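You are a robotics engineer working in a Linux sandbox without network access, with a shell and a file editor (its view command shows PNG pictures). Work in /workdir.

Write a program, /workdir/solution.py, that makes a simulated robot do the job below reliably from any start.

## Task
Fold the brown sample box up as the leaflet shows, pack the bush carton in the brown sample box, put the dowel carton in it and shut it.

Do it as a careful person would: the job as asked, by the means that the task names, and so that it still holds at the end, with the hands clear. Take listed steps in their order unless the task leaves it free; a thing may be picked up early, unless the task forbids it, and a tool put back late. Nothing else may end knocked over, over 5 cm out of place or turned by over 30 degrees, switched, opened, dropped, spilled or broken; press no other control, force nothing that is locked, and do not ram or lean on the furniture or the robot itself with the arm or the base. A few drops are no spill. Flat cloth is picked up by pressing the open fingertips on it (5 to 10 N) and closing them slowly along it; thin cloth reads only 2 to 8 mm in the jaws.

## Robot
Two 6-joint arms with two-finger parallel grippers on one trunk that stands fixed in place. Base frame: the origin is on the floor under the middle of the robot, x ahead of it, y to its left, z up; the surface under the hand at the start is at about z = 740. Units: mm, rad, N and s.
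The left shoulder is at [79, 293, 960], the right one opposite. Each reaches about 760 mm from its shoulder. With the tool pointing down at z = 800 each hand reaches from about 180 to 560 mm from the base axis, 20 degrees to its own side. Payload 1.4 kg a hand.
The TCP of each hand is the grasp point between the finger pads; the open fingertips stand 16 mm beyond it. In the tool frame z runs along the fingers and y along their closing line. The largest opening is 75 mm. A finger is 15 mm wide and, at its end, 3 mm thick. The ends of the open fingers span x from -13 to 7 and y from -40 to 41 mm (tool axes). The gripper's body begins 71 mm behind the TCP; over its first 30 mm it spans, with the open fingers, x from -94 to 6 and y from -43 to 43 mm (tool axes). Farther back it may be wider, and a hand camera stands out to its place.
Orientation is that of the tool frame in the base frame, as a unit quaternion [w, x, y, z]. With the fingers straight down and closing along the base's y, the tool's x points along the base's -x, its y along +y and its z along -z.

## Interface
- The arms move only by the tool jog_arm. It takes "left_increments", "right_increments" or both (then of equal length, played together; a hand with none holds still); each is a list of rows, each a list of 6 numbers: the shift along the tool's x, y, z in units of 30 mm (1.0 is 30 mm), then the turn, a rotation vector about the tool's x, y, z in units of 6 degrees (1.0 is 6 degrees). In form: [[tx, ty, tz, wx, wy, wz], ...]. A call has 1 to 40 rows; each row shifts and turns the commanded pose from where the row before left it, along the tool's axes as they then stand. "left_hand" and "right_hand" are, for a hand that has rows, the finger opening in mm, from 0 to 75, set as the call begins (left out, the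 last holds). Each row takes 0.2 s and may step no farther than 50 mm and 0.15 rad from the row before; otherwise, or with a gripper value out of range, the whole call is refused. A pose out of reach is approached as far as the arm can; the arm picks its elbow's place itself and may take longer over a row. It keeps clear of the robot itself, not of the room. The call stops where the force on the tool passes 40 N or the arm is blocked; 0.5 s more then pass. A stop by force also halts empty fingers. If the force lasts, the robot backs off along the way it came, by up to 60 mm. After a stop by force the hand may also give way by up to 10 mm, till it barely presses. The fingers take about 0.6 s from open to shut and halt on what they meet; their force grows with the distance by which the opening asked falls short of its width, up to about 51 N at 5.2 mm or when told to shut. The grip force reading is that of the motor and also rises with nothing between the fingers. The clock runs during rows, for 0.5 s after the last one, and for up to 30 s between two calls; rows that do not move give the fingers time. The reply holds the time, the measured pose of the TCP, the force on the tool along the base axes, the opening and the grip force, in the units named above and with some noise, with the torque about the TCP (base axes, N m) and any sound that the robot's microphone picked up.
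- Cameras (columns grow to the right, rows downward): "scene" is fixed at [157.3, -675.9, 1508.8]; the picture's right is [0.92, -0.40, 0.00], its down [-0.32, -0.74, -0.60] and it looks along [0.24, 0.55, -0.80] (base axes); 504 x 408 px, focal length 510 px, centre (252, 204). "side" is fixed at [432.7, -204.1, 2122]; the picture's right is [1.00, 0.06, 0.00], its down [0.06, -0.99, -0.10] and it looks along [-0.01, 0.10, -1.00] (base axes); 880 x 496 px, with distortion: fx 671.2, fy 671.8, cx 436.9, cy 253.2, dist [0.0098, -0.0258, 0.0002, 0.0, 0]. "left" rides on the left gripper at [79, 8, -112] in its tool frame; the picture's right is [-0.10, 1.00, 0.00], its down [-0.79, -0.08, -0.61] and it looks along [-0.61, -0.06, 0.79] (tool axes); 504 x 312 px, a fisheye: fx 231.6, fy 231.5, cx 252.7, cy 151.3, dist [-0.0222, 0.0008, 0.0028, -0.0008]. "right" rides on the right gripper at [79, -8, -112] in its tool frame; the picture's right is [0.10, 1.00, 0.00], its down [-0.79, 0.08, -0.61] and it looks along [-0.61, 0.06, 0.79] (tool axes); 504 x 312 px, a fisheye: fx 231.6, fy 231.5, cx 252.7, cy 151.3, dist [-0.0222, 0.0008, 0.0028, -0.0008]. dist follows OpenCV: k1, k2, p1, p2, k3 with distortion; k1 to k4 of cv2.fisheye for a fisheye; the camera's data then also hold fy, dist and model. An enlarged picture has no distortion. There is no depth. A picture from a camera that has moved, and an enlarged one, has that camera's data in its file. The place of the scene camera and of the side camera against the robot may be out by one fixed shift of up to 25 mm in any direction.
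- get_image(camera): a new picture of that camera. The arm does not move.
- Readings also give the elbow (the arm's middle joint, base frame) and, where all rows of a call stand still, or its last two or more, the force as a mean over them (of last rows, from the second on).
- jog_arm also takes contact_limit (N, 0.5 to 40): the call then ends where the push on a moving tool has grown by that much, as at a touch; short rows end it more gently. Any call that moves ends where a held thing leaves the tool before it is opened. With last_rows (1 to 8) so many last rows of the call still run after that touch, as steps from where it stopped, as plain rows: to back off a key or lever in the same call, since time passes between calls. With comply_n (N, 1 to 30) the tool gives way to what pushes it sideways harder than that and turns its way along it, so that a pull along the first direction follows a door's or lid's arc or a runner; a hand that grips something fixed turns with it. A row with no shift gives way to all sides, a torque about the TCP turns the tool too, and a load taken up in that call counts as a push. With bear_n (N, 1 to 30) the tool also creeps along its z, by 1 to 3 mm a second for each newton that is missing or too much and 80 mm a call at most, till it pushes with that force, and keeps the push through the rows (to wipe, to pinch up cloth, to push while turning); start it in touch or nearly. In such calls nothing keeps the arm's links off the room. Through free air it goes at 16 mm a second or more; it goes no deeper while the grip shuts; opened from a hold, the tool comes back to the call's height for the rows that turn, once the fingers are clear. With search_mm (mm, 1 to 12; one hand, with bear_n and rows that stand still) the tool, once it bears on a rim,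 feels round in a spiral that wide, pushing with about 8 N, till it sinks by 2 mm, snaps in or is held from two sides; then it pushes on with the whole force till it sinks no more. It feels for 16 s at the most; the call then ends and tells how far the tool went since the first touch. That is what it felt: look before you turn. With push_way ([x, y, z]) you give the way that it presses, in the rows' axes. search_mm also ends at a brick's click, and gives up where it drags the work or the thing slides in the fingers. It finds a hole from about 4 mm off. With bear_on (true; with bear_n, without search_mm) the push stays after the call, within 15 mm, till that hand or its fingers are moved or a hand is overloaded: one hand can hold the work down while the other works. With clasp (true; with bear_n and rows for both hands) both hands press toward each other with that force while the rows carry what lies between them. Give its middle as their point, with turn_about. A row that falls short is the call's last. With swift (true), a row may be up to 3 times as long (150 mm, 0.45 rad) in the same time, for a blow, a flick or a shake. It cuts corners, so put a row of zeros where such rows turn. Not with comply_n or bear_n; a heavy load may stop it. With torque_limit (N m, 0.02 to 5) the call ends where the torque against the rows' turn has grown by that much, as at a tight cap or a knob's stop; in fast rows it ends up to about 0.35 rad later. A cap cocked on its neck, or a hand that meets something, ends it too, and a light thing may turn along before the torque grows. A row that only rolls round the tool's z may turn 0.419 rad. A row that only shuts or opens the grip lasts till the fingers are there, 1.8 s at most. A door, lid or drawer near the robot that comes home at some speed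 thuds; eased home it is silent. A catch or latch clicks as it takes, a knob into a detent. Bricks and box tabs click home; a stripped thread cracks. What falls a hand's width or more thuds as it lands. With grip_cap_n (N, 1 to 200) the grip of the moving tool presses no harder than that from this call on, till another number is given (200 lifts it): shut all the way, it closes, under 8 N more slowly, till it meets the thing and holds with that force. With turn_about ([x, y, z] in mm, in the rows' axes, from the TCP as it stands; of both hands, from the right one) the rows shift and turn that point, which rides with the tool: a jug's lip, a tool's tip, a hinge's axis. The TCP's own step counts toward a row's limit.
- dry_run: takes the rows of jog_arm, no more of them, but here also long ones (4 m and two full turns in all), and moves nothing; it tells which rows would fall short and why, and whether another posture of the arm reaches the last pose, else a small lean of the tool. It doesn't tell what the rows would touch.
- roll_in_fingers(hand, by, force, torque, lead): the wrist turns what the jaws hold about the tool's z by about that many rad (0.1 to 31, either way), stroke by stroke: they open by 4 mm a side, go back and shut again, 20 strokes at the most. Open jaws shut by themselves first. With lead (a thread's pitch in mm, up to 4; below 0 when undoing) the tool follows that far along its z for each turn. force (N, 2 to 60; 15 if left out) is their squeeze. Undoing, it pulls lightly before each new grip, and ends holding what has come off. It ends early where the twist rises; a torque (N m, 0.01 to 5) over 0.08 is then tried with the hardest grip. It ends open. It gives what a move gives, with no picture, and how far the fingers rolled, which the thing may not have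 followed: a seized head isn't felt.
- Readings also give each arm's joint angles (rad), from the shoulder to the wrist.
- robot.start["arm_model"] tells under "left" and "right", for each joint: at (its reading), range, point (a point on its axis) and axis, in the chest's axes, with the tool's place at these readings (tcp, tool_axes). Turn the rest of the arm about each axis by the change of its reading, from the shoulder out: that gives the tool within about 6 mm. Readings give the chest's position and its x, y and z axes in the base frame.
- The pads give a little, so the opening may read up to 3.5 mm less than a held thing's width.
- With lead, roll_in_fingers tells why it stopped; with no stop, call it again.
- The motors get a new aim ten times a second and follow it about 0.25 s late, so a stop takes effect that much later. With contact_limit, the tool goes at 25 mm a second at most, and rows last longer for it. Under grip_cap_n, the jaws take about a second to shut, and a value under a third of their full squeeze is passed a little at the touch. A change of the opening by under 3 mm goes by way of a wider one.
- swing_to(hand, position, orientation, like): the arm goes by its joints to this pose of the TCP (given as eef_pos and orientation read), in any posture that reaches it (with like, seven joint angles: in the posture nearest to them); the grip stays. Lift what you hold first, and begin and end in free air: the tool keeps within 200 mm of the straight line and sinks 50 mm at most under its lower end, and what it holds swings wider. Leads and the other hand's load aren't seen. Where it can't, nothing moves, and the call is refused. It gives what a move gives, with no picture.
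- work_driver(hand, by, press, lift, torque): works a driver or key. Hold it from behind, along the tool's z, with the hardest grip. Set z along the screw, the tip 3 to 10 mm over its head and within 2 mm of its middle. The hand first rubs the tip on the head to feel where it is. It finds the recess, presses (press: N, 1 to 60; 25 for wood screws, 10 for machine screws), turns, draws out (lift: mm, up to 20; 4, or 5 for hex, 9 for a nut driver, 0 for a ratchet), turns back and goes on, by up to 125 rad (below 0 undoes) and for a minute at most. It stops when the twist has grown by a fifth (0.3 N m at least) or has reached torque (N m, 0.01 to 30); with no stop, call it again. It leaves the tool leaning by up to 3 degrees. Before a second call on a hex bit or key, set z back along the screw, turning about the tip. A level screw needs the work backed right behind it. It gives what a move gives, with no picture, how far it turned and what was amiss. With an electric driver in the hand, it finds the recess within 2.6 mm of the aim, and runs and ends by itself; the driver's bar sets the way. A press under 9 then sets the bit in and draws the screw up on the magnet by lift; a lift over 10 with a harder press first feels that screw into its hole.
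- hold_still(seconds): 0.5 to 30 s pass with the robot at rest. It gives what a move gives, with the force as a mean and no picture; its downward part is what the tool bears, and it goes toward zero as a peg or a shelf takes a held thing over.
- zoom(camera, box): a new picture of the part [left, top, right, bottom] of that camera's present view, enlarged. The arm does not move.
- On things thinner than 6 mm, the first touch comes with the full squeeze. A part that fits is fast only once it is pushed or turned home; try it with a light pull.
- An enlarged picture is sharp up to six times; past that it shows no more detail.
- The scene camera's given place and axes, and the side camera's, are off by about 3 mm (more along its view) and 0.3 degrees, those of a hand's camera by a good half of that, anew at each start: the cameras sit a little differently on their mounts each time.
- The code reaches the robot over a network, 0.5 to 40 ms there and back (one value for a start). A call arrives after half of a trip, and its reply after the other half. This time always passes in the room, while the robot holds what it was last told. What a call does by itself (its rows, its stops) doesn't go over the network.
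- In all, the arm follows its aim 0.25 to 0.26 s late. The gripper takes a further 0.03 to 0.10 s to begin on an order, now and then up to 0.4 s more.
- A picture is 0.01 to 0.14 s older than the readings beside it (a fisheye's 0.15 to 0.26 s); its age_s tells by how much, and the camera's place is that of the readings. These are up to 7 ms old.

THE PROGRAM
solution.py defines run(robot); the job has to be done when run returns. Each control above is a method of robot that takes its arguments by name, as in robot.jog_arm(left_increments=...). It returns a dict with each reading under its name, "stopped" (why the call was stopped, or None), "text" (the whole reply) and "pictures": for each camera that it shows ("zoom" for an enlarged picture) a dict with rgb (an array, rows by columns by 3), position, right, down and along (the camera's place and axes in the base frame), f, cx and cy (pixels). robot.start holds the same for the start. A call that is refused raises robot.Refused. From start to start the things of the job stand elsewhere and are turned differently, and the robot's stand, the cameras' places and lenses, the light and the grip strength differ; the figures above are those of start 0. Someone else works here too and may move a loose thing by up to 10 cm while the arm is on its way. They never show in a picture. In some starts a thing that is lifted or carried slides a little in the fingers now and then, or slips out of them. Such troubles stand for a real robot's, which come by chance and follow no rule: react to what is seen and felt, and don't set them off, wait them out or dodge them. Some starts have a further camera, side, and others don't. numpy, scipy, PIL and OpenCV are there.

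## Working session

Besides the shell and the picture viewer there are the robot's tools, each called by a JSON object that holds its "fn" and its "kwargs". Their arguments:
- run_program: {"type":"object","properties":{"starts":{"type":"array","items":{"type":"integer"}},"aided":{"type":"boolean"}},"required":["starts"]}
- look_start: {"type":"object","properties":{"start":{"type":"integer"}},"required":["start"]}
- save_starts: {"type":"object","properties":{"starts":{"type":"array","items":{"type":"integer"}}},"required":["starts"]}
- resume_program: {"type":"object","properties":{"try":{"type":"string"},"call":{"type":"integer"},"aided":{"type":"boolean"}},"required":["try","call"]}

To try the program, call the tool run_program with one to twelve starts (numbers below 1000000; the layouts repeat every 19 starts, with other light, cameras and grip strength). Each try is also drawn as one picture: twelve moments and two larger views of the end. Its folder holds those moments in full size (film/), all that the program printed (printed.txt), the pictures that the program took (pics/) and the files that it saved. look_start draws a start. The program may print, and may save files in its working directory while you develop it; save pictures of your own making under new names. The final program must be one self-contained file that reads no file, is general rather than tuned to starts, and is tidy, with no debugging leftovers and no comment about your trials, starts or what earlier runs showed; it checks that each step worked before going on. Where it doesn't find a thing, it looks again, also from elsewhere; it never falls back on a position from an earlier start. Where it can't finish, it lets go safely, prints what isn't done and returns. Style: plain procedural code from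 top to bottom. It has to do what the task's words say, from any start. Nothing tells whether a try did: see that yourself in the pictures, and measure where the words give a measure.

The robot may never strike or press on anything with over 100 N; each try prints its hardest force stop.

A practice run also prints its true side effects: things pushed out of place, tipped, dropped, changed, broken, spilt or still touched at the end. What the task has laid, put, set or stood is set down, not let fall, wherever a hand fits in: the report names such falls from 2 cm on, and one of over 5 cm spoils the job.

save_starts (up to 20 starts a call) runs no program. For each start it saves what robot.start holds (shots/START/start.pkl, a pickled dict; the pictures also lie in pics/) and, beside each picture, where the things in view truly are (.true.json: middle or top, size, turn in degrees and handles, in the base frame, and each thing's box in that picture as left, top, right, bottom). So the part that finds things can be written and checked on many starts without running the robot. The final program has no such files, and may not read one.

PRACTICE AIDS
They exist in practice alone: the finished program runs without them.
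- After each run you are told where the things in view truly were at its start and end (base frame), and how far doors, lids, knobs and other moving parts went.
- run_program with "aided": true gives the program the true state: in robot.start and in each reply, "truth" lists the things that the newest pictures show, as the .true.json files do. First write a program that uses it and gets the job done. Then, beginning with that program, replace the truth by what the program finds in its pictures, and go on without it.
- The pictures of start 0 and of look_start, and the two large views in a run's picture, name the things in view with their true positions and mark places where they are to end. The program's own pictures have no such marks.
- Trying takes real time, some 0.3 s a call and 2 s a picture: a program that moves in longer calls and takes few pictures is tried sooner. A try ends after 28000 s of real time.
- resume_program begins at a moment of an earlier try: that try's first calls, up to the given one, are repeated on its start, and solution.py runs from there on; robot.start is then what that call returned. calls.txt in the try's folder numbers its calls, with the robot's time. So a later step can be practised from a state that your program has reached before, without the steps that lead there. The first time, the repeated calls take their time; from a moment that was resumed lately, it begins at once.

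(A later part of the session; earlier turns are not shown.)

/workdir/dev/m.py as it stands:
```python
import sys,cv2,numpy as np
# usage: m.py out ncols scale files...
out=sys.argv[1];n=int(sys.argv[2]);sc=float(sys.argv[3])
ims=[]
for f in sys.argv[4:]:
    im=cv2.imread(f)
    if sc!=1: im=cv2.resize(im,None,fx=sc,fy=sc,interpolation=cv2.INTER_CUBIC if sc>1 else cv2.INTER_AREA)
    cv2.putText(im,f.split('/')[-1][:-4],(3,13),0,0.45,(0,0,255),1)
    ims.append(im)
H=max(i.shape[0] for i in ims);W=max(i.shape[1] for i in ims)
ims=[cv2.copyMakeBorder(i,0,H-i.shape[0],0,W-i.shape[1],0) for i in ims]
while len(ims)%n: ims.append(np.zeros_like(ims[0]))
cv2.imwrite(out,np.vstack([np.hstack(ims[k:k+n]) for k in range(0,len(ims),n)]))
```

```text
truly, at the start (base frame, mm): brown sample box middle [294.0, -165.0, 741.0], turned -157.0 degrees; bush carton middle [613.0, 251.0, 748.0], turned -139.0 degrees; brown sample box inside top [294.0, -167.0, 743.0], turned -157.0 degrees; dowel carton middle [513.0, 175.0, 748.0], turned 87.0 degrees; brown sample box front wall middle [253.0, -69.0, 741.0], turned to -0.0 degrees (shut 90.0, open 0.0); brown sample box wall top middle [241.0, -40.0, 741.0], turned to -0.0 degrees (shut 90.0, open 0.0); brown sample box left side middle [404.0, -119.0, 741.0], turned to -0.0 degrees (shut 90.0, open 0.0); brown sample box back wall middle [334.0, -261.0, 741.0], turned to -0.0 degrees (shut 90.0, open 0.0); brown sample box right side middle [184.0, -211.0, 741.0], turned to -0.0 degrees (shut 90.0, open 0.0); brown sample box left front ear middle [364.0, -25.0, 741.0], turned to -0.0 degrees (shut 90.0, open 0.0); brown sample box inner wall middle [230.0, -12.0, 741.0], turned to -0.0 degrees (shut 90.0, open 0.0); brown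 sample box right front ear middle [144.0, -116.0, 741.0], turned to -0.0 degrees (shut 90.0, open 0.0); brown sample box left back ear middle [443.0, -214.0, 741.0], turned to 0.0 degrees (shut 90.0, open 0.0); brown sample box right back ear middle [223.0, -306.0, 741.0], turned to 0.0 degrees (shut 90.0, open 0.0); brown sample box lid middle [372.0, -353.0, 741.0], turned to 0.0 degrees (shut 90.0, open 0.0); brown sample box left lid wing middle [473.0, -314.0, 741.0], turned to 0.0 degrees (shut 90.0, open 0.0)
truly, at the end (base frame, mm): brown sample box middle [374.0, -8.0, 741.0], turned 177.0 degrees; bush carton middle [407.0, -9.0, 751.0], turned 87.0 degrees; brown sample box inside top [374.0, -10.0, 743.0], turned 177.0 degrees; dowel carton middle [339.0, -4.0, 751.0], turned -93.0 degrees; brown sample box wall top middle [377.0, 65.0, 797.0], turned to 79.0 degrees (shut 90.0, open 0.0); brown sample box front wall middle [378.0, 68.0, 769.0], turned to 89.6 degrees (shut 90.0, open 0.0); brown sample box inner wall middle [377.0, 61.0, 771.0], turned to 100.1 degrees (shut 90.0, open 0.0); brown sample box lid flap middle [377.0, 57.0, 767.0], turned to 86.8 degrees (shut 90.0, open 0.0); brown sample box left front ear middle [440.0, 62.0, 769.0], turned to 89.6 degrees (shut 90.0, open 0.0); brown sample box right back ear middle [308.0, -78.0, 769.0], turned to 89.6 degrees (shut 90.0, open 0.0); brown sample box right side middle [282.0, -4.0, 769.0], turned to 89.6 degrees (shut 90.0, open 0.0); brown sample box back wall middle [370.0, -85.0, 769.0], turned to 89.1 degrees (shut 90.0, open 0.0); brown sample box right lid wing middle [288.0, -7.0, 772.0], turned to 92.4 degrees (shut 90.0, open 0.0); brown sample box lid middle [374.0, -14.0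, 793.0], turned to 93.3 degrees (shut 90.0, open 0.0); brown sample box left back ear middle [432.0, -85.0, 769.0], turned to 89.8 degrees (shut 90.0, open 0.0); box leaflet middle [636.0, -214.0, 873.0], turned -98.0 degrees
truly, parts that move: brown sample box front wall turns from 90 (shut) to 0 (open) degrees: -0 at the start, -1.2 to 90.8 on the way, 89.6 at the end; brown sample box wall top turns from 90 (shut) to 0 (open) degrees: -0 at the start, -0.9 to 80.1 on the way, 79 at the end; brown sample box left side turns from 90 (shut) to 0 (open) degrees: -0 at the start, -0 to 141.5 on the way, 89.6 at the end; brown sample box back wall turns from 90 (shut) to 0 (open) degrees: -0 at the start, -1.4 to 90.5 on the way, 89.1 at the end; brown sample box right side turns from 90 (shut) to 0 (open) degrees: -0 at the start, -0 to 140 on the way, 89.6 at the end; brown sample box left front ear turns from 90 (shut) to 0 (open) degrees: -0 at the start, -14.1 to 137.2 on the way, 89.6 at the end; brown sample box inner wall turns from 90 (shut) to 0 (open) degrees: -0 at the start, -0 to 124.4 on the way, 100.1 at the end; brown sample box right front ear turns from 90 (shut) to 0 (open) degrees: -0 at the start, -7.9 to 136.2 on the way, 89.6 at the end
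The box is folded, packed and shut.

start 155: the program ran to its end; ended at 1262 s after 709 calls; force stops 0; side effects: none; picture: runs/102_start155/film.png
truly, at the start (base frame, mm): brown sample box middle [352.0, -135.0, 741.0], turned 167.0 degrees; bush carton middle [612.0, 173.0, 748.0], turned -75.0 degrees; brown sample box inside top [351.0, -136.0, 743.0], turned 167.0 degrees; dowel carton middle [439.0, 100.0, 748.0], turned -34.0 degrees; brown sample box back wall middle [329.0, -237.0, 741.0], turned to -0.0 degrees (shut 90.0, open 0.0); brown sample box left back ear middle [445.0, -261.0, 741.0], turned to 0.0 degrees (shut 90.0, open 0.0); brown sample box left side middle [468.0, -161.0, 741.0], turned to -0.0 degrees (shut 90.0, open 0.0); brown sample box right back ear middle [213.0, -209.0, 741.0], turned to 0.0 degrees (shut 90.0, open 0.0); brown sample box right side middle [235.0, -109.0, 741.0], turned to -0.0 degrees (shut 90.0, open 0.0); brown sample box lid middle [307.0, -333.0, 741.0], turned to 0.0 degrees (shut 90.0, open 0.0); brown sample box front wall middle [374.0, -33.0, 741.0], turned to -0.0 degrees (shut 90.0, open 0.0); brown sample box left lid wing middle [411.0, -360.0, 741.0], turned to 0.0 degrees (shut 90.0, open 0.0); brown sample box right lid wing middle [201.0, -313.0, 741.0], turned to 0.0 degrees (shut 90.0, open 0.0); brown sample box wall top middle [381.0, -3.0, 741.0], turned to -0.0 degrees (shut 90.0, open 0.0); brown sample box left front ear middle [490.0, -61.0, 741.0], turned to -0.0 degrees (shut 90.0, open 0.0); brown sample box right front ear middle [258.0, -9.0, 741.0], turned to -0.0 degrees (shut 90.0, open 0.0)
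truly, at the end (base frame, mm): brown sample box middle [380.0, -7.0, 741.0], turned 178.0 degrees; bush carton middle [414.0, -6.0, 751.0], turned -93.0 degrees; brown sample box inside top [379.0, -9.0, 743.0], turned 178.0 degrees; dowel carton middle [345.0, -2.0, 751.0], turned -93.0 degrees; brown sample box right front ear middle [320.0, 69.0, 769.0], turned to 89.6 degrees (shut 90.0, open 0.0); brown sample box wall top middle [383.0, 66.0, 797.0], turned to 78.2 degrees (shut 90.0, open 0.0); brown sample box front wall middle [383.0, 69.0, 769.0], turned to 89.6 degrees (shut 90.0, open 0.0); brown sample box inner wall middle [382.0, 62.0, 771.0], turned to 100.9 degrees (shut 90.0, open 0.0); brown sample box lid flap middle [382.0, 59.0, 767.0], turned to 87.4 degrees (shut 90.0, open 0.0); brown sample box left front ear middle [445.0, 64.0, 769.0], turned to 89.6 degrees (shut 90.0, open 0.0); brown sample box right side middle [288.0, -4.0, 769.0], turned to 89.5 degrees (shut 90.0, open 0.0); brown sample box right lid wing middle [293.0, -6.0, 772.0], turned to 90.2 degrees (shut 90.0, open 0.0); brown sample box right back ear middle [314.0, -78.0, 769.0], turned to 89.6 degrees (shut 90.0, open 0.0); brown sample box back wall middle [376.0, -84.0, 769.0], turned to 89.8 degrees (shut 90.0, open 0.0); brown sample box lid middle [379.0, -12.0, 793.0], turned to 92.8 degrees (shut 90.0, open 0.0); brown sample box left back ear middle [439.0, -83.0, 769.0], turned to 90.2 degrees (shut 90.0, open 0.0)
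truly, parts that move: brown sample box back wall turns from 90 (shut) to 0 (open) degrees: -0 at the start, -1.4 to 90.5 on the way, 89.8 at the end; brown sample box left back ear turns from 90 (shut) to 0 (open) degrees: 0 at the start, -14.8 to 152.9 on the way, 90.2 at the end; brown sample box left side turns from 90 (shut) to 0 (open) degrees: -0 at the start, -0 to 141.9 on the way, 89.6 at the end; brown sample box right back ear turns from 90 (shut) to 0 (open) degrees: 0 at the start, -12.6 to 151 on the way, 89.6 at the end; brown sample box right side turns from 90 (shut) to 0 (open) degrees: -0 at the start, -0 to 142.2 on the way, 89.5 at the end; brown sample box lid turns from 90 (shut) to 0 (open) degrees: 0 at the start, -2.9 to 92.8 on the way, 92.8 at the end; brown sample box front wall turns from 90 (shut) to 0 (open) degrees: -0 at the start, -0.3 to 90.6 on the way, 89.6 at the end; brown sample box left lid wing turns from 90 (shut) to 0 (open) degrees: 0 at the start, 0 to 149.1 on the way, 88.1 at the end
The box is folded, packed and shut.

start 156: the program ran to its end; ended at 1217 s after 675 calls; force stops 2, the hardest at 40 N; side effects: none; picture: runs/102_start156/film.png
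truly, at the start (base frame, mm): brown sample box middle [424.0, -219.0, 741.0], turned -177.0 degrees; bush carton middle [618.0, 111.0, 748.0], turned 9.0 degrees; brown sample box inside top [424.0, -221.0, 743.0], turned -177.0 degrees; dowel carton middle [452.0, 284.0, 748.0], turned -49.0 degrees; brown sample box right lid wing middle [325.0, -431.0, 741.0], turned to 0.0 degrees (shut 90.0, open 0.0); brown sample box right back ear middle [310.0, -327.0, 741.0], turned to 0.0 degrees (shut 90.0, open 0.0); brown sample box lid flap middle [437.0, -517.0, 741.0], turned to 0.0 degrees (shut 90.0, open 0.0); brown sample box lid middle [433.0, -423.0, 741.0], turned to 0.0 degrees (shut 90.0, open 0.0); brown sample box back wall middle [429.0, -324.0, 741.0], turned to -0.0 degrees (shut 90.0, open 0.0); brown sample box right side middle [305.0, -225.0, 741.0], turned to -0.0 degrees (shut 90.0, open 0.0); brown sample box left lid wing middle [541.0, -421.0, 741.0], turned to 0.0 degrees (shut 90.0, open 0.0)
truly, at the end (base frame, mm): brown sample box middle [373.0, -14.0, 741.0], turned 177.0 degrees; bush carton middle [407.0, -12.0, 751.0], turned -93.0 degrees; brown sample box inside top [373.0, -16.0, 743.0], turned 177.0 degrees; dowel carton middle [340.0, -7.0, 751.0], turned -93.0 degrees; brown sample box right front ear middle [315.0, 63.0, 769.0], turned to 89.6 degrees (shut 90.0, open 0.0); brown sample box wall top middle [378.0, 59.0, 797.0], turned to 80.1 degrees (shut 90.0, open 0.0); brown sample box front wall middle [378.0, 63.0, 769.0], turned to 89.6 degrees (shut 90.0, open 0.0); brown sample box inner wall middle [378.0, 56.0, 771.0], turned to 99.0 degrees (shut 90.0, open 0.0); brown sample box lid flap middle [377.0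, 52.0, 767.0], turned to 87.4 degrees (shut 90.0, open 0.0); brown sample box left front ear middle [440.0, 56.0, 769.0], turned to 89.6 degrees (shut 90.0, open 0.0); brown sample box right back ear middle [307.0, -84.0, 769.0], turned to 89.6 degrees (shut 90.0, open 0.0); brown sample box right side middle [282.0, -9.0, 769.0], turned to 89.5 degrees (shut 90.0, open 0.0); brown sample box back wall middle [369.0, -90.0, 769.0], turned to 89.9 degrees (shut 90.0, open 0.0); brown sample box right lid wing middle [286.0, -12.0, 772.0], turned to 89.7 degrees (shut 90.0, open 0.0); brown sample box lid middle [373.0, -19.0, 793.0], turned to 92.7 degrees (shut 90.0, open 0.0); brown sample box left back ear middle [431.0, -91.0, 769.0], turned to 89.6 degrees (shut 90.0, open 0.0)
truly, parts that move: brown sample box right lid wing turns from 90 (shut) to 0 (open) degrees: 0 at the start, 0 to 151.9 on the way, 89.7 at the end; brown sample box right back ear turns from 90 (shut) to 0 (open) degrees: 0 at the start, -12.7 to 151.1 on the way, 89.6 at the end; brown sample box lid flap turns from 90 (shut) to 0 (open) degrees: 0 at the start, 0 to 114 on the way, 87.4 at the end; brown sample box lid turns from 90 (shut) to 0 (open) degrees: 0 at the start, -3.1 to 92.7 on the way, 92.7 at the end; brown sample box back wall turns from 90 (shut) to 0 (open) degrees: -0 at the start, -1.4 to 90.5 on the way, 89.9 at the end; brown sample box right side turns from 90 (shut) to 0 (open) degrees: -0 at the start, -0 to 142.2 on the way, 89.5 at the end; brown sample box left lid wing turns from 90 (shut) to 0 (open) degrees: 0 at the start, 0 to 149.2 on the way, 88.1 at the end; brown sample box right front ear turns from 90 (shut) to 0 (open) degrees: -0 at the start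, -12.5 to 136.9 on the way, 89.6 at the end
lift: stopped in row 1 (right hand): the force on the tool passed its limit at 40 N (the readings are from after the stop); the commanded pose is now the measured one
lift: stopped in row 1 (right hand): the force on the tool passed its limit at 40 N (the readings are from after the stop); the commanded pose is now the measured one
The box is folded, packed and shut.

start 157: the program ran to its end; ended at 1309 s after 715 calls; force stops 0; side effects: none; picture: runs/102_start157/film.png
truly, at the start (base frame, mm): brown sample box middle [363.0, -188.0, 741.0], turned 159.0 degrees; bush carton middle [588.0, 42.0, 748.0], turned -2.0 degrees; brown sample box inside top [362.0, -189.0, 743.0], turned 159.0 degrees; dowel carton middle [428.0, -23.0, 751.0], turned -98.0 degrees; brown sample box back wall middle [326.0, -285.0, 741.0], turned to -0.0 degrees (shut 90.0, open 0.0); brown sample box left back ear middle [438.0, -326.0, 741.0], turned to 0.0 degrees (shut 90.0, open 0.0); brown sample box right back ear middle [215.0, -242.0, 741.0], turned to 0.0 degrees (shut 90.0, open 0.0); brown sample box lid middle [291.0, -378.0, 741.0], turned to 0.0 degrees (shut 90.0, open 0.0); brown sample box left side middle [474.0, -230.0, 741.0], turned to 0.0 degrees (shut 90.0, open 0.0); brown sample box right side middle [251.0, -146.0, 741.0], turned to -0.0 degrees (shut 90.0, open 0.0); brown sample box left lid wing middle [391.0, -419.0, 741.0], turned to 0.0 degrees (shut 90.0, open 0.0); brown sample box right lid wing middle [189.0, -343.0, 741.0], turned to 0.0 degrees (shut 90.0, open 0.0); brown sample box front wall middle [399.0, -90.0, 741.0], turned to -0.0 degrees (shut 90.0, open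 0.0); brown sample box wall top middle [410.0, -61.0, 741.0], turned to -0.0 degrees (shut 90.0, open 0.0); brown sample box left front ear middle [510.0, -134.0, 741.0], turned to -0.0 degrees (shut 90.0, open 0.0); brown sample box right front ear middle [287.0, -50.0, 741.0], turned to -0.0 degrees (shut 90.0, open 0.0)
truly, at the end (base frame, mm): brown sample box middle [375.0, -20.0, 741.0], turned 177.0 degrees; brown sample box inside top [375.0, -22.0, 743.0], turned 177.0 degrees; dowel carton middle [340.0, -14.0, 751.0], turned -93.0 degrees; brown sample box right front ear middle [316.0, 56.0, 769.0], turned to 89.6 degrees (shut 90.0, open 0.0); brown sample box wall top middle [379.0, 53.0, 797.0], turned to 79.2 degrees (shut 90.0, open 0.0); brown sample box front wall middle [379.0, 56.0, 769.0], turned to 89.6 degrees (shut 90.0, open 0.0); brown sample box inner wall middle [378.0, 49.0, 771.0], turned to 100.0 degrees (shut 90.0, open 0.0); brown sample box lid flap middle [378.0, 46.0, 767.0], turned to 87.0 degrees (shut 90.0, open 0.0); brown sample box left front ear middle [441.0, 50.0, 769.0], turned to 89.6 degrees (shut 90.0, open 0.0); brown sample box right back ear middle [309.0, -90.0, 769.0], turned to 89.6 degrees (shut 90.0, open 0.0); brown sample box back wall middle [371.0, -97.0, 769.0], turned to 89.5 degrees (shut 90.0, open 0.0); brown sample box right side middle [283.0, -15.0, 769.0], turned to 89.6 degrees (shut 90.0, open 0.0); brown sample box right lid wing middle [288.0, -19.0, 772.0], turned to 89.5 degrees (shut 90.0, open 0.0); brown sample box lid middle [374.0, -26.0, 793.0], turned to 93.1 degrees (shut 90.0, open 0.0); brown sample box left back ear middle [433.0, -96.0, 769.0], turned to 90.2 degrees (shut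 90.0, open 0.0); box leaflet middle [654.0, -306.0, 873.0], turned -95.0 degrees
truly, parts that move: brown sample box back wall turns from 90 (shut) to 0 (open) degrees: -0 at the start, -1.5 to 90.5 on the way, 89.5 at the end; brown sample box left back ear turns from 90 (shut) to 0 (open) degrees: 0 at the start, -13.7 to 153.1 on the way, 90.2 at the end; brown sample box right back ear turns from 90 (shut) to 0 (open) degrees: 0 at the start, -9 to 152 on the way, 89.6 at the end; brown sample box lid turns from 90 (shut) to 0 (open) degrees: 0 at the start, -3.2 to 93.1 on the way, 93.1 at the end; brown sample box left side turns from 90 (shut) to 0 (open) degrees: 0 at the start, 0 to 142.7 on the way, 89.6 at the end; brown sample box right side turns from 90 (shut) to 0 (open) degrees: -0 at the start, -0 to 140.5 on the way, 89.6 at the end; brown sample box left lid wing turns from 90 (shut) to 0 (open) degrees: 0 at the start, 0 to 150.9 on the way, 89.5 at the end; brown sample box right lid wing turns from 90 (shut) to 0 (open) degrees: 0 at the start, 0 to 151.2 on the way, 89.5 at the end
The box is folded, packed and shut.

start 158: the program ran to its end; ended at 1257 s after 693 calls; force stops 0; side effects: none; picture: runs/102_start158/film.png
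truly, at the start (base frame, mm): brown sample box middle [452.0, -60.0, 741.0], turned 153.0 degrees; bush carton middle [542.0, 210.0, 748.0], turned 35.0 degrees; brown sample box inside top [452.0, -61.0, 743.0], turned 153.0 degrees; dowel carton middle [517.0, 302.0, 748.0], turned -172.0 degrees; brown sample box right back ear middle [299.0, -96.0, 741.0], turned to 0.0 degrees (shut 90.0, open 0.0); brown sample box right lid wing middle [261.0, -193.0, 741.0], turned to 0.0 degrees (shut 90.0, open 0.0); brown sample box back wall middle [404.0, -152.0, 741.0], turned to -0.0 degrees (shut 90.0, open 0.0); brown sample box right side middle [347.0, -5.0, 741.0], turned to -0.0 degrees (shut 90.0, open 0.0); brown sample box lid middle [359.0, -240.0, 741.0], turned to 0.0 degrees (shut 90.0, open 0.0); brown sample box lid flap middle [315.0, -324.0, 741.0], turned to 0.0 degrees (shut 90.0, open 0.0); brown sample box left back ear middle [511.0, -205.0, 741.0], turned to 0.0 degrees (shut 90.0, open 0.0); brown sample box left lid wing middle [453.0, -293.0, 741.0], turned to 0.0 degrees (shut 90.0, open 0.0); brown sample box right front ear middle [394.0, 86.0, 741.0], turned to -0.0 degrees (shut 90.0, open 0.0); brown sample box front wall middle [500.0, 33.0, 741.0], turned to -0.0 degrees (shut 90.0, open 0.0); brown sample box left side middle [558.0, -115.0, 741.0], turned to -0.0 degrees (shut 90.0, open 0.0); brown sample box wall top middle [515.0, 60.0, 741.0], turned to -0.0 degrees (shut 90.0, open 0.0)
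truly, at the end (base frame, mm): brown sample box middle [375.0, -19.0, 741.0], turned 177.0 degrees; bush carton middle [410.0, -17.0, 751.0], turned -93.0 degrees; brown sample box inside top [375.0, -20.0, 743.0], turned 177.0 degrees; dowel carton middle [337.0, -14.0, 751.0], turned 86.0 degrees; brown sample box right front ear middle [316.0, 58.0, 769.0], turned to 89.6 degrees (shut 90.0, open 0.0); brown sample box wall top middle [378.0, 55.0, 797.0], turned to 79.1 degrees (shut 90.0, open 0.0); brown sample box front wall middle [379.0, 58.0, 769.0], turned to 89.6 degrees (shut 90.0, open 0.0); brown sample box inner wall middle [378.0, 51.0, 771.0], turned to 100.1 degrees (shut 90.0, open 0.0); brown sample box lid flap middle [378.0, 47.0, 767.0], turned to 87.3 degrees (shut 90.0, open 0.0); brown sample box left front ear middle [441.0, 52.0, 769.0], turned to 89.6 degrees (shut 90.0, open 0.0); brown sample box right back ear middle [309.0, -89.0, 769.0], turned to 89.6 degrees (shut 90.0, open 0.0); brown sample box back wall middle [371.0, -95.0, 769.0], turned to 89.8 degrees (shut 90.0, open 0.0); brown sample box right side middle [283.0, -14.0, 769.0], turned to 89.5 degrees (shut 90.0, open 0.0); brown sample box right lid wing middle [288.0, -17.0, 772.0], turned to 90.0 degrees (shut 90.0, open 0.0); brown sample box lid middle [375.0, -24.0, 793.0], turned to 92.9 degrees (shut 90.0, open 0.0); brown sample box left back ear middle [434.0, -94.0, 769.0], turned to 90.3 degrees (shut 90.0, open 0.0)
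truly, parts that move: brown sample box right back ear turns from 90 (shut) to 0 (open) degrees: 0 at the start, -9.2 to 150.9 on the way, 89.6 at the end; brown sample box right lid wing turns from 90 (shut) to 0 (open) degrees: 0 at the start, 0 to 152.4 on the way, 90 at the end; brown sample box back wall turns from 90 (shut) to 0 (open) degrees: -0 at the start, -1.6 to 90.5 on the way, 89.8 at the end; brown sample box right side turns from 90 (shut) to 0 (open) degrees: -0 at the start, -0 to 140.6 on the way, 89.5 at the end; brown sample box lid turns from 90 (shut) to 0 (open) degrees: 0 at the start, -3.1 to 92.9 on the way, 92.9 at the end; brown sample box lid flap turns from 90 (shut) to 0 (open) degrees: 0 at the start, 0 to 110.2 on the way, 87.3 at the end; brown sample box left back ear turns from 90 (shut) to 0 (open) degrees: 0 at the start, -11.1 to 152.5 on the way, 90.3 at the end; brown sample box left lid wing turns from 90 (shut) to 0 (open) degrees: 0 at the start, 0 to 149.7 on the way, 88.1 at the end
The box is folded, packed and shut.

start 159: the program ran to its end; ended at 1270 s after 726 calls; force stops 0; side effects: none; picture: runs/102_start159/film.png
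truly, at the start (base frame, mm): brown sample box middle [374.0, -312.0, 741.0], turned -167.0 degrees; bush carton middle [687.0, 46.0, 748.0], turned 159.0 degrees; brown sample box inside top [375.0, -314.0, 743.0], turned -167.0 degrees; dowel carton middle [431.0, 225.0, 748.0], turned 137.0 degrees; brown sample box front wall middle [351.0, -211.0, 741.0], turned to -0.0 degrees (shut 90.0, open 0.0); brown sample box right side middle [258.0, -339.0, 741.0], turned to -0.0 degrees (shut 90.0, open 0.0); brown sample box right front ear middle [235.0, -239.0, 741.0], turned to -0.0 degrees (shut 90.0, open 0.0); brown sample box wall top middle [344.0, -181.0, 741.0], turned to -0.0 degrees (shut 90.0, open 0.0); brown sample box back wall middle [398.0, -414.0, 741.0], turned to -0.0 degrees (shut 90.0, open 0.0); brown sample box inner wall middle [337.0, -151.0, 741.0], turned to -0.0 degrees (shut 90.0, open 0.0); brown sample box right back ear middle [282.0, -439.0, 741.0], turned to 0.0 degrees (shut 90.0, open 0.0); brown sample box left side middle [490.0, -286.0, 741.0], turned to -0.0 degrees (shut 90.0, open 0.0); brown sample box left front ear middle [467.0, -186.0, 741.0], turned to -0.0 degrees (shut 90.0, open 0.0); brown sample box left back ear middle [513.0, -385.0, 741.0], turned to 0.0 degrees (shut 90.0, open 0.0); brown sample box lid middle [420.0, -510.0, 741.0], turned to 0.0 degrees (shut 90.0, open 0.0); brown sample box right lid wing middle [316.0, -538.0, 741.0], turned to 0.0 degrees (shut 90.0, open 0.0)
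truly, at the end (base frame, mm): brown sample box middle [376.0, -14.0, 741.0], turned 176.0 degrees; bush carton middle [409.0, -16.0, 751.0], turned 86.0 degrees; brown sample box inside top [376.0, -15.0, 743.0], turned 176.0 degrees; dowel carton middle [340.0, -8.0, 751.0], turned 86.0 degrees; brown sample box right front ear middle [318.0, 64.0, 769.0], turned to 89.6 degrees (shut 90.0, open 0.0); brown sample box wall top middle [381.0, 60.0, 797.0], turned to 80.6 degrees (shut 90.0, open 0.0); brown sample box front wall middle [381.0, 63.0, 769.0], turned to 89.6 degrees (shut 90.0, open 0.0); brown sample box inner wall middle [380.0, 56.0, 771.0], turned to 98.6 degrees (shut 90.0, open 0.0); brown sample box lid flap middle [380.0, 52.0, 767.0], turned to 87.4 degrees (shut 90.0, open 0.0); brown sample box left front ear middle [443.0, 55.0, 769.0], turned to 89.6 degrees (shut 90.0, open 0.0); brown sample box right back ear middle [308.0, -83.0, 769.0], turned to 89.6 degrees (shut 90.0, open 0.0); brown sample box back wall middle [370.0, -90.0, 769.0], turned to 89.8 degrees (shut 90.0, open 0.0); brown sample box right side middle [284.0, -7.0, 769.0], turned to 89.5 degrees (shut 90.0, open 0.0); brown sample box right lid wing middle [289.0, -10.0, 772.0], turned to 90.3 degrees (shut 90.0, open 0.0); brown sample box lid middle [375.0, -19.0, 793.0], turned to 92.8 degrees (shut 90.0, open 0.0); brown sample box left back ear middle [433.0, -91.0, 769.0], turned to 89.6 degrees (shut 90.0, open 0.0)
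truly, parts that move: brown sample box front wall turns from 90 (shut) to 0 (open) degrees: -0 at the start, -1.7 to 91.5 on the way, 89.6 at the end; brown sample box right side turns from 90 (shut) to 0 (open) degrees: -0 at the start, -0 to 140.7 on the way, 89.5 at the end; brown sample box right front ear turns from 90 (shut) to 0 (open) degrees: -0 at the start, -9.2 to 135.9 on the way, 89.6 at the end; brown sample box wall top turns from 90 (shut) to 0 (open) degrees: -0 at the start, -0.6 to 81.6 on the way, 80.6 at the end; brown sample box back wall turns from 90 (shut) to 0 (open) degrees: -0 at the start, -1.4 to 90.5 on the way, 89.8 at the end; brown sample box inner wall turns from 90 (shut) to 0 (open) degrees: -0 at the start, -0 to 122.9 on the way, 98.6 at the end; brown sample box right back ear turns from 90 (shut) to 0 (open) degrees: 0 at the start, -9.4 to 150.1 on the way, 89.6 at the end; brown sample box left side turns from 90 (shut) to 0 (open) degrees: -0 at the start, -0 to 142.9 on the way, 89.6 at the end
The box is folded, packed and shut.

start 160: the program ran to its end; ended at 1391 s after 767 calls; force stops 0; side effects: none; picture: runs/102_start160/film.png
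truly, at the start (base frame, mm): brown sample box middle [356.0, -63.0, 741.0], turned -163.0 degrees; bush carton middle [461.0, 337.0, 748.0], turned 80.0 degrees; brown sample box inside top [356.0, -65.0, 743.0], turned -163.0 degrees; dowel carton middle [468.0, 195.0, 748.0], turned -1.0 degrees; brown sample box right side middle [242.0, -98.0, 741.0], turned to -0.0 degrees (shut 90.0, open 0.0); brown sample box front wall middle [326.0, 36.0, 741.0], turned to -0.0 degrees (shut 90.0, open 0.0); brown sample box back wall middle [386.0, -163.0, 741.0], turned to -0.0 degrees (shut 90.0, open 0.0); brown sample box wall top middle [317.0, 66.0, 741.0], turned to -0.0 degrees (shut 90.0, open 0.0); brown sample box right front ear middle [212.0, 1.0, 741.0], turned to -0.0 degrees (shut 90.0, open 0.0); brown sample box right back ear middle [271.0, -196.0, 741.0], turned to 0.0 degrees (shut 90.0, open 0.0); brown sample box left side middle [470.0, -29.0, 741.0], turned to -0.0 degrees (shut 90.0, open 0.0); brown sample box inner wall middle [308.0, 95.0, 741.0], turned to -0.0 degrees (shut 90.0, open 0.0); brown sample box left front ear middle [440.0, 69.0, 741.0], turned to -0.0 degrees (shut 90.0, open 0.0); brown sample box left back ear middle [499.0, -128.0, 741.0], turned to 0.0 degrees (shut 90.0, open 0.0); brown sample box lid middle [414.0, -258.0, 741.0], turned to 0.0 degrees (shut 90.0, open 0.0); brown sample box right lid wing middle [311.0, -292.0, 741.0], turned to 0.0 degrees (shut 90.0, open 0.0)
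truly, at the end (base frame, mm): brown sample box middle [375.0, -8.0, 741.0], turned 177.0 degrees; bush carton middle [409.0, -6.0, 751.0], turned -93.0 degrees; brown sample box inside top [375.0, -9.0, 743.0], turned 177.0 degrees; dowel carton middle [339.0, -1.0, 751.0], turned -94.0 degrees; brown sample box right front ear middle [316.0, 69.0, 769.0], turned to 89.6 degrees (shut 90.0, open 0.0); brown sample box wall top middle [379.0, 66.0, 797.0], turned to 78.9 degrees (shut 90.0, open 0.0); brown sample box front wall middle [379.0, 69.0, 769.0], turned to 89.6 degrees (shut 90.0, open 0.0); brown sample box inner wall middle [379.0, 62.0, 771.0], turned to 100.2 degrees (shut 90.0, open 0.0); brown sample box lid flap middle [378.0, 58.0, 768.0], turned to 87.2 degrees (shut 90.0, open 0.0); brown sample box left front ear middle [441.0, 62.0, 769.0], turned to 89.6 degrees (shut 90.0, open 0.0); brown sample box right side middle [283.0, -3.0, 769.0], turned to 89.5 degrees (shut 90.0, open 0.0); brown sample box right lid wing middle [288.0, -6.0, 772.0], turned to 89.6 degrees (shut 90.0, open 0.0); brown sample box right back ear middle [309.0, -78.0, 769.0], turned to 89.6 degrees (shut 90.0, open 0.0); brown sample box back wall middle [371.0, -85.0, 769.0], turned to 89.5 degrees (shut 90.0, open 0.0); brown sample box lid middle [375.0, -13.0, 794.0], turned to 92.9 degrees (shut 90.0, open 0.0); brown sample box left lid wing middle [462.0, -15.0, 772.0], turned to 88.1 degrees (shut 90.0, open 0.0)
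truly, parts that move: brown sample box right side turns from 90 (shut) to 0 (open) degrees: -0 at the start, -0 to 139 on the way, 89.5 at the end; brown sample box front wall turns from 90 (shut) to 0 (open) degrees: -0 at the start, -1.6 to 91.9 on the way, 89.6 at the end; brown sample box back wall turns from 90 (shut) to 0 (open) degrees: -0 at the start, -1.6 to 90.5 on the way, 89.5 at the end; brown sample box wall top turns from 90 (shut) to 0 (open) degrees: -0 at the start, -0.7 to 80.5 on the way, 78.9 at the end; brown sample box right front ear turns from 90 (shut) to 0 (open) degrees: -0 at the start, -6.4 to 135.5 on the way, 89.6 at the end; brown sample box right back ear turns from 90 (shut) to 0 (open) degrees: 0 at the start, -6.5 to 150.2 on the way, 89.6 at the end; brown sample box left side turns from 90 (shut) to 0 (open) degrees: -0 at the start, -0 to 142.1 on the way, 89.6 at the end; brown sample box inner wall turns from 90 (shut) to 0 (open) degrees: -0 at the start, -0.1 to 122.8 on the way, 100.2 at the end
The box is folded, packed and shut.
```

```bash
cd /workdir; fs=""; for s in 207 147 149 151 152 154 155 156 157 158 159 160; do r=runs/102_start$s; a=$(ls $r/pics | grep png | sort -n | tail -3 | head -1); b=$(ls $r/pics | grep png | sort -n | tail -1); cp $r/pics/$a /tmp/w/s${s}_open.png; cp $r/pics/$b /tmp/w/s${s}_end.png; fs="$fs /tmp/w/s${s}_open.png /tmp/w/s${s}_end.png"; done; python3 dev/m.py /tmp/a.png 4 0.72 $fs; cmp solution.py dev/keep/solution_102.py && echo same; grep -n -i "open(\|import \|truth\|start [0-9]\|trial\|debug" solution.py
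```

```text
same
8:import re
9:from itertools import accumulate, product
10:from types import SimpleNamespace
12:import cv2
13:import numpy as np
14:from scipy.optimize import least_squares
15:from scipy.spatial.transform import Rotation
```

View /tmp/a.png

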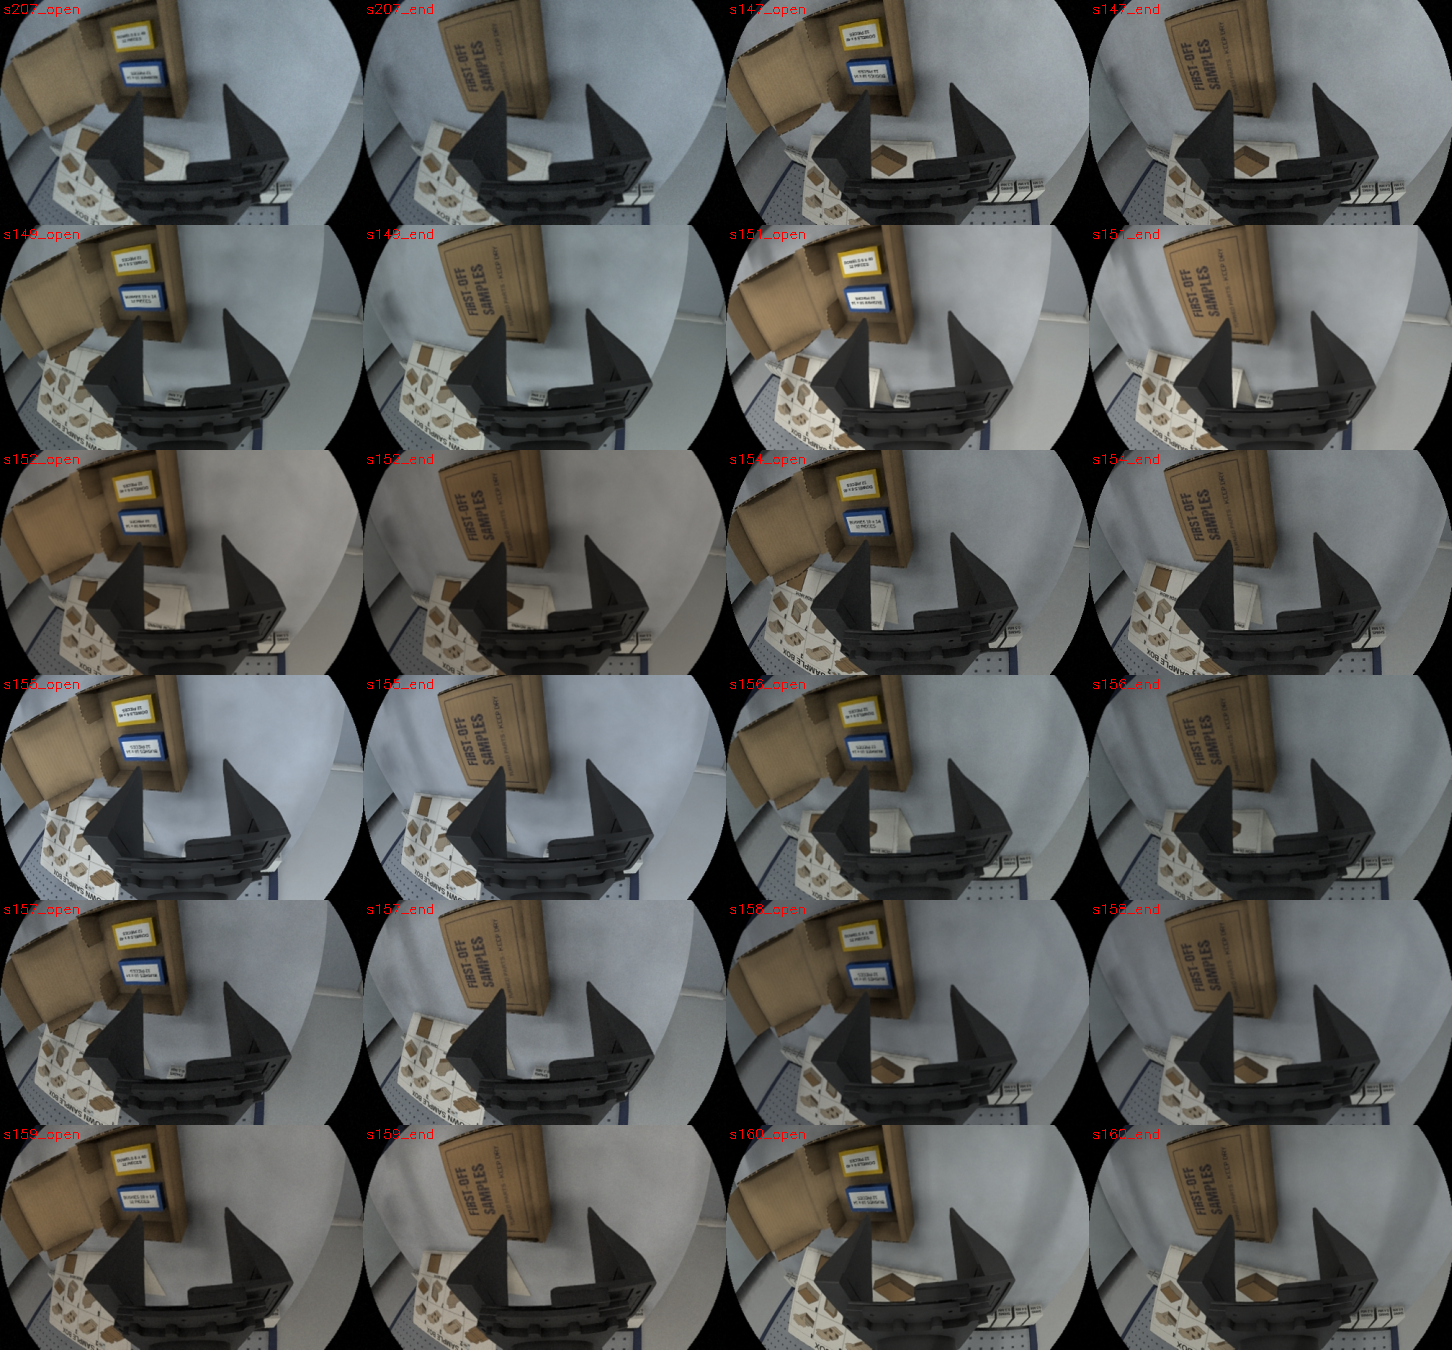

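View /workdir/runs/102_start157/film.png

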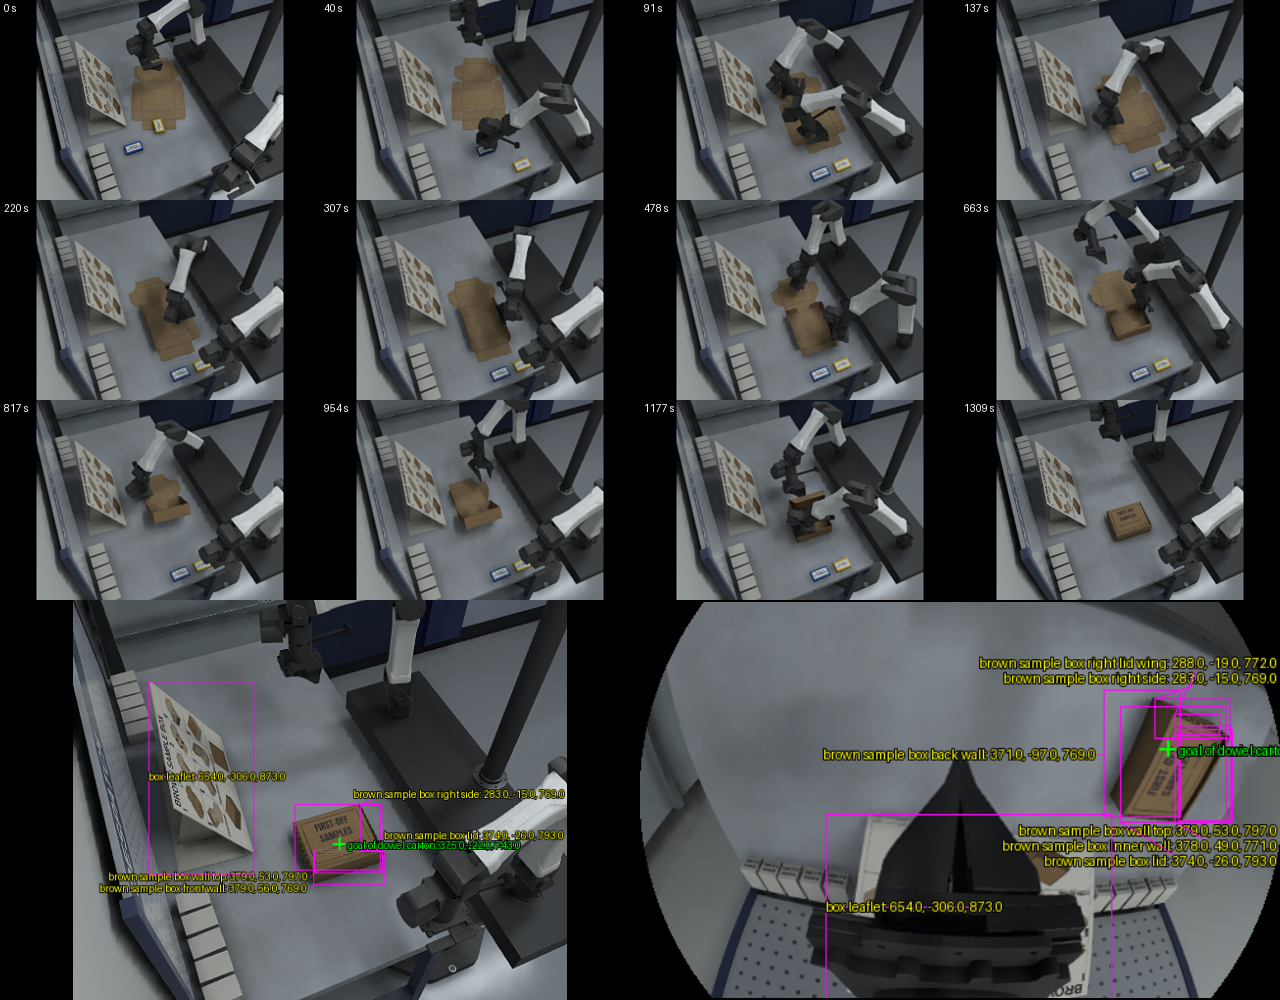

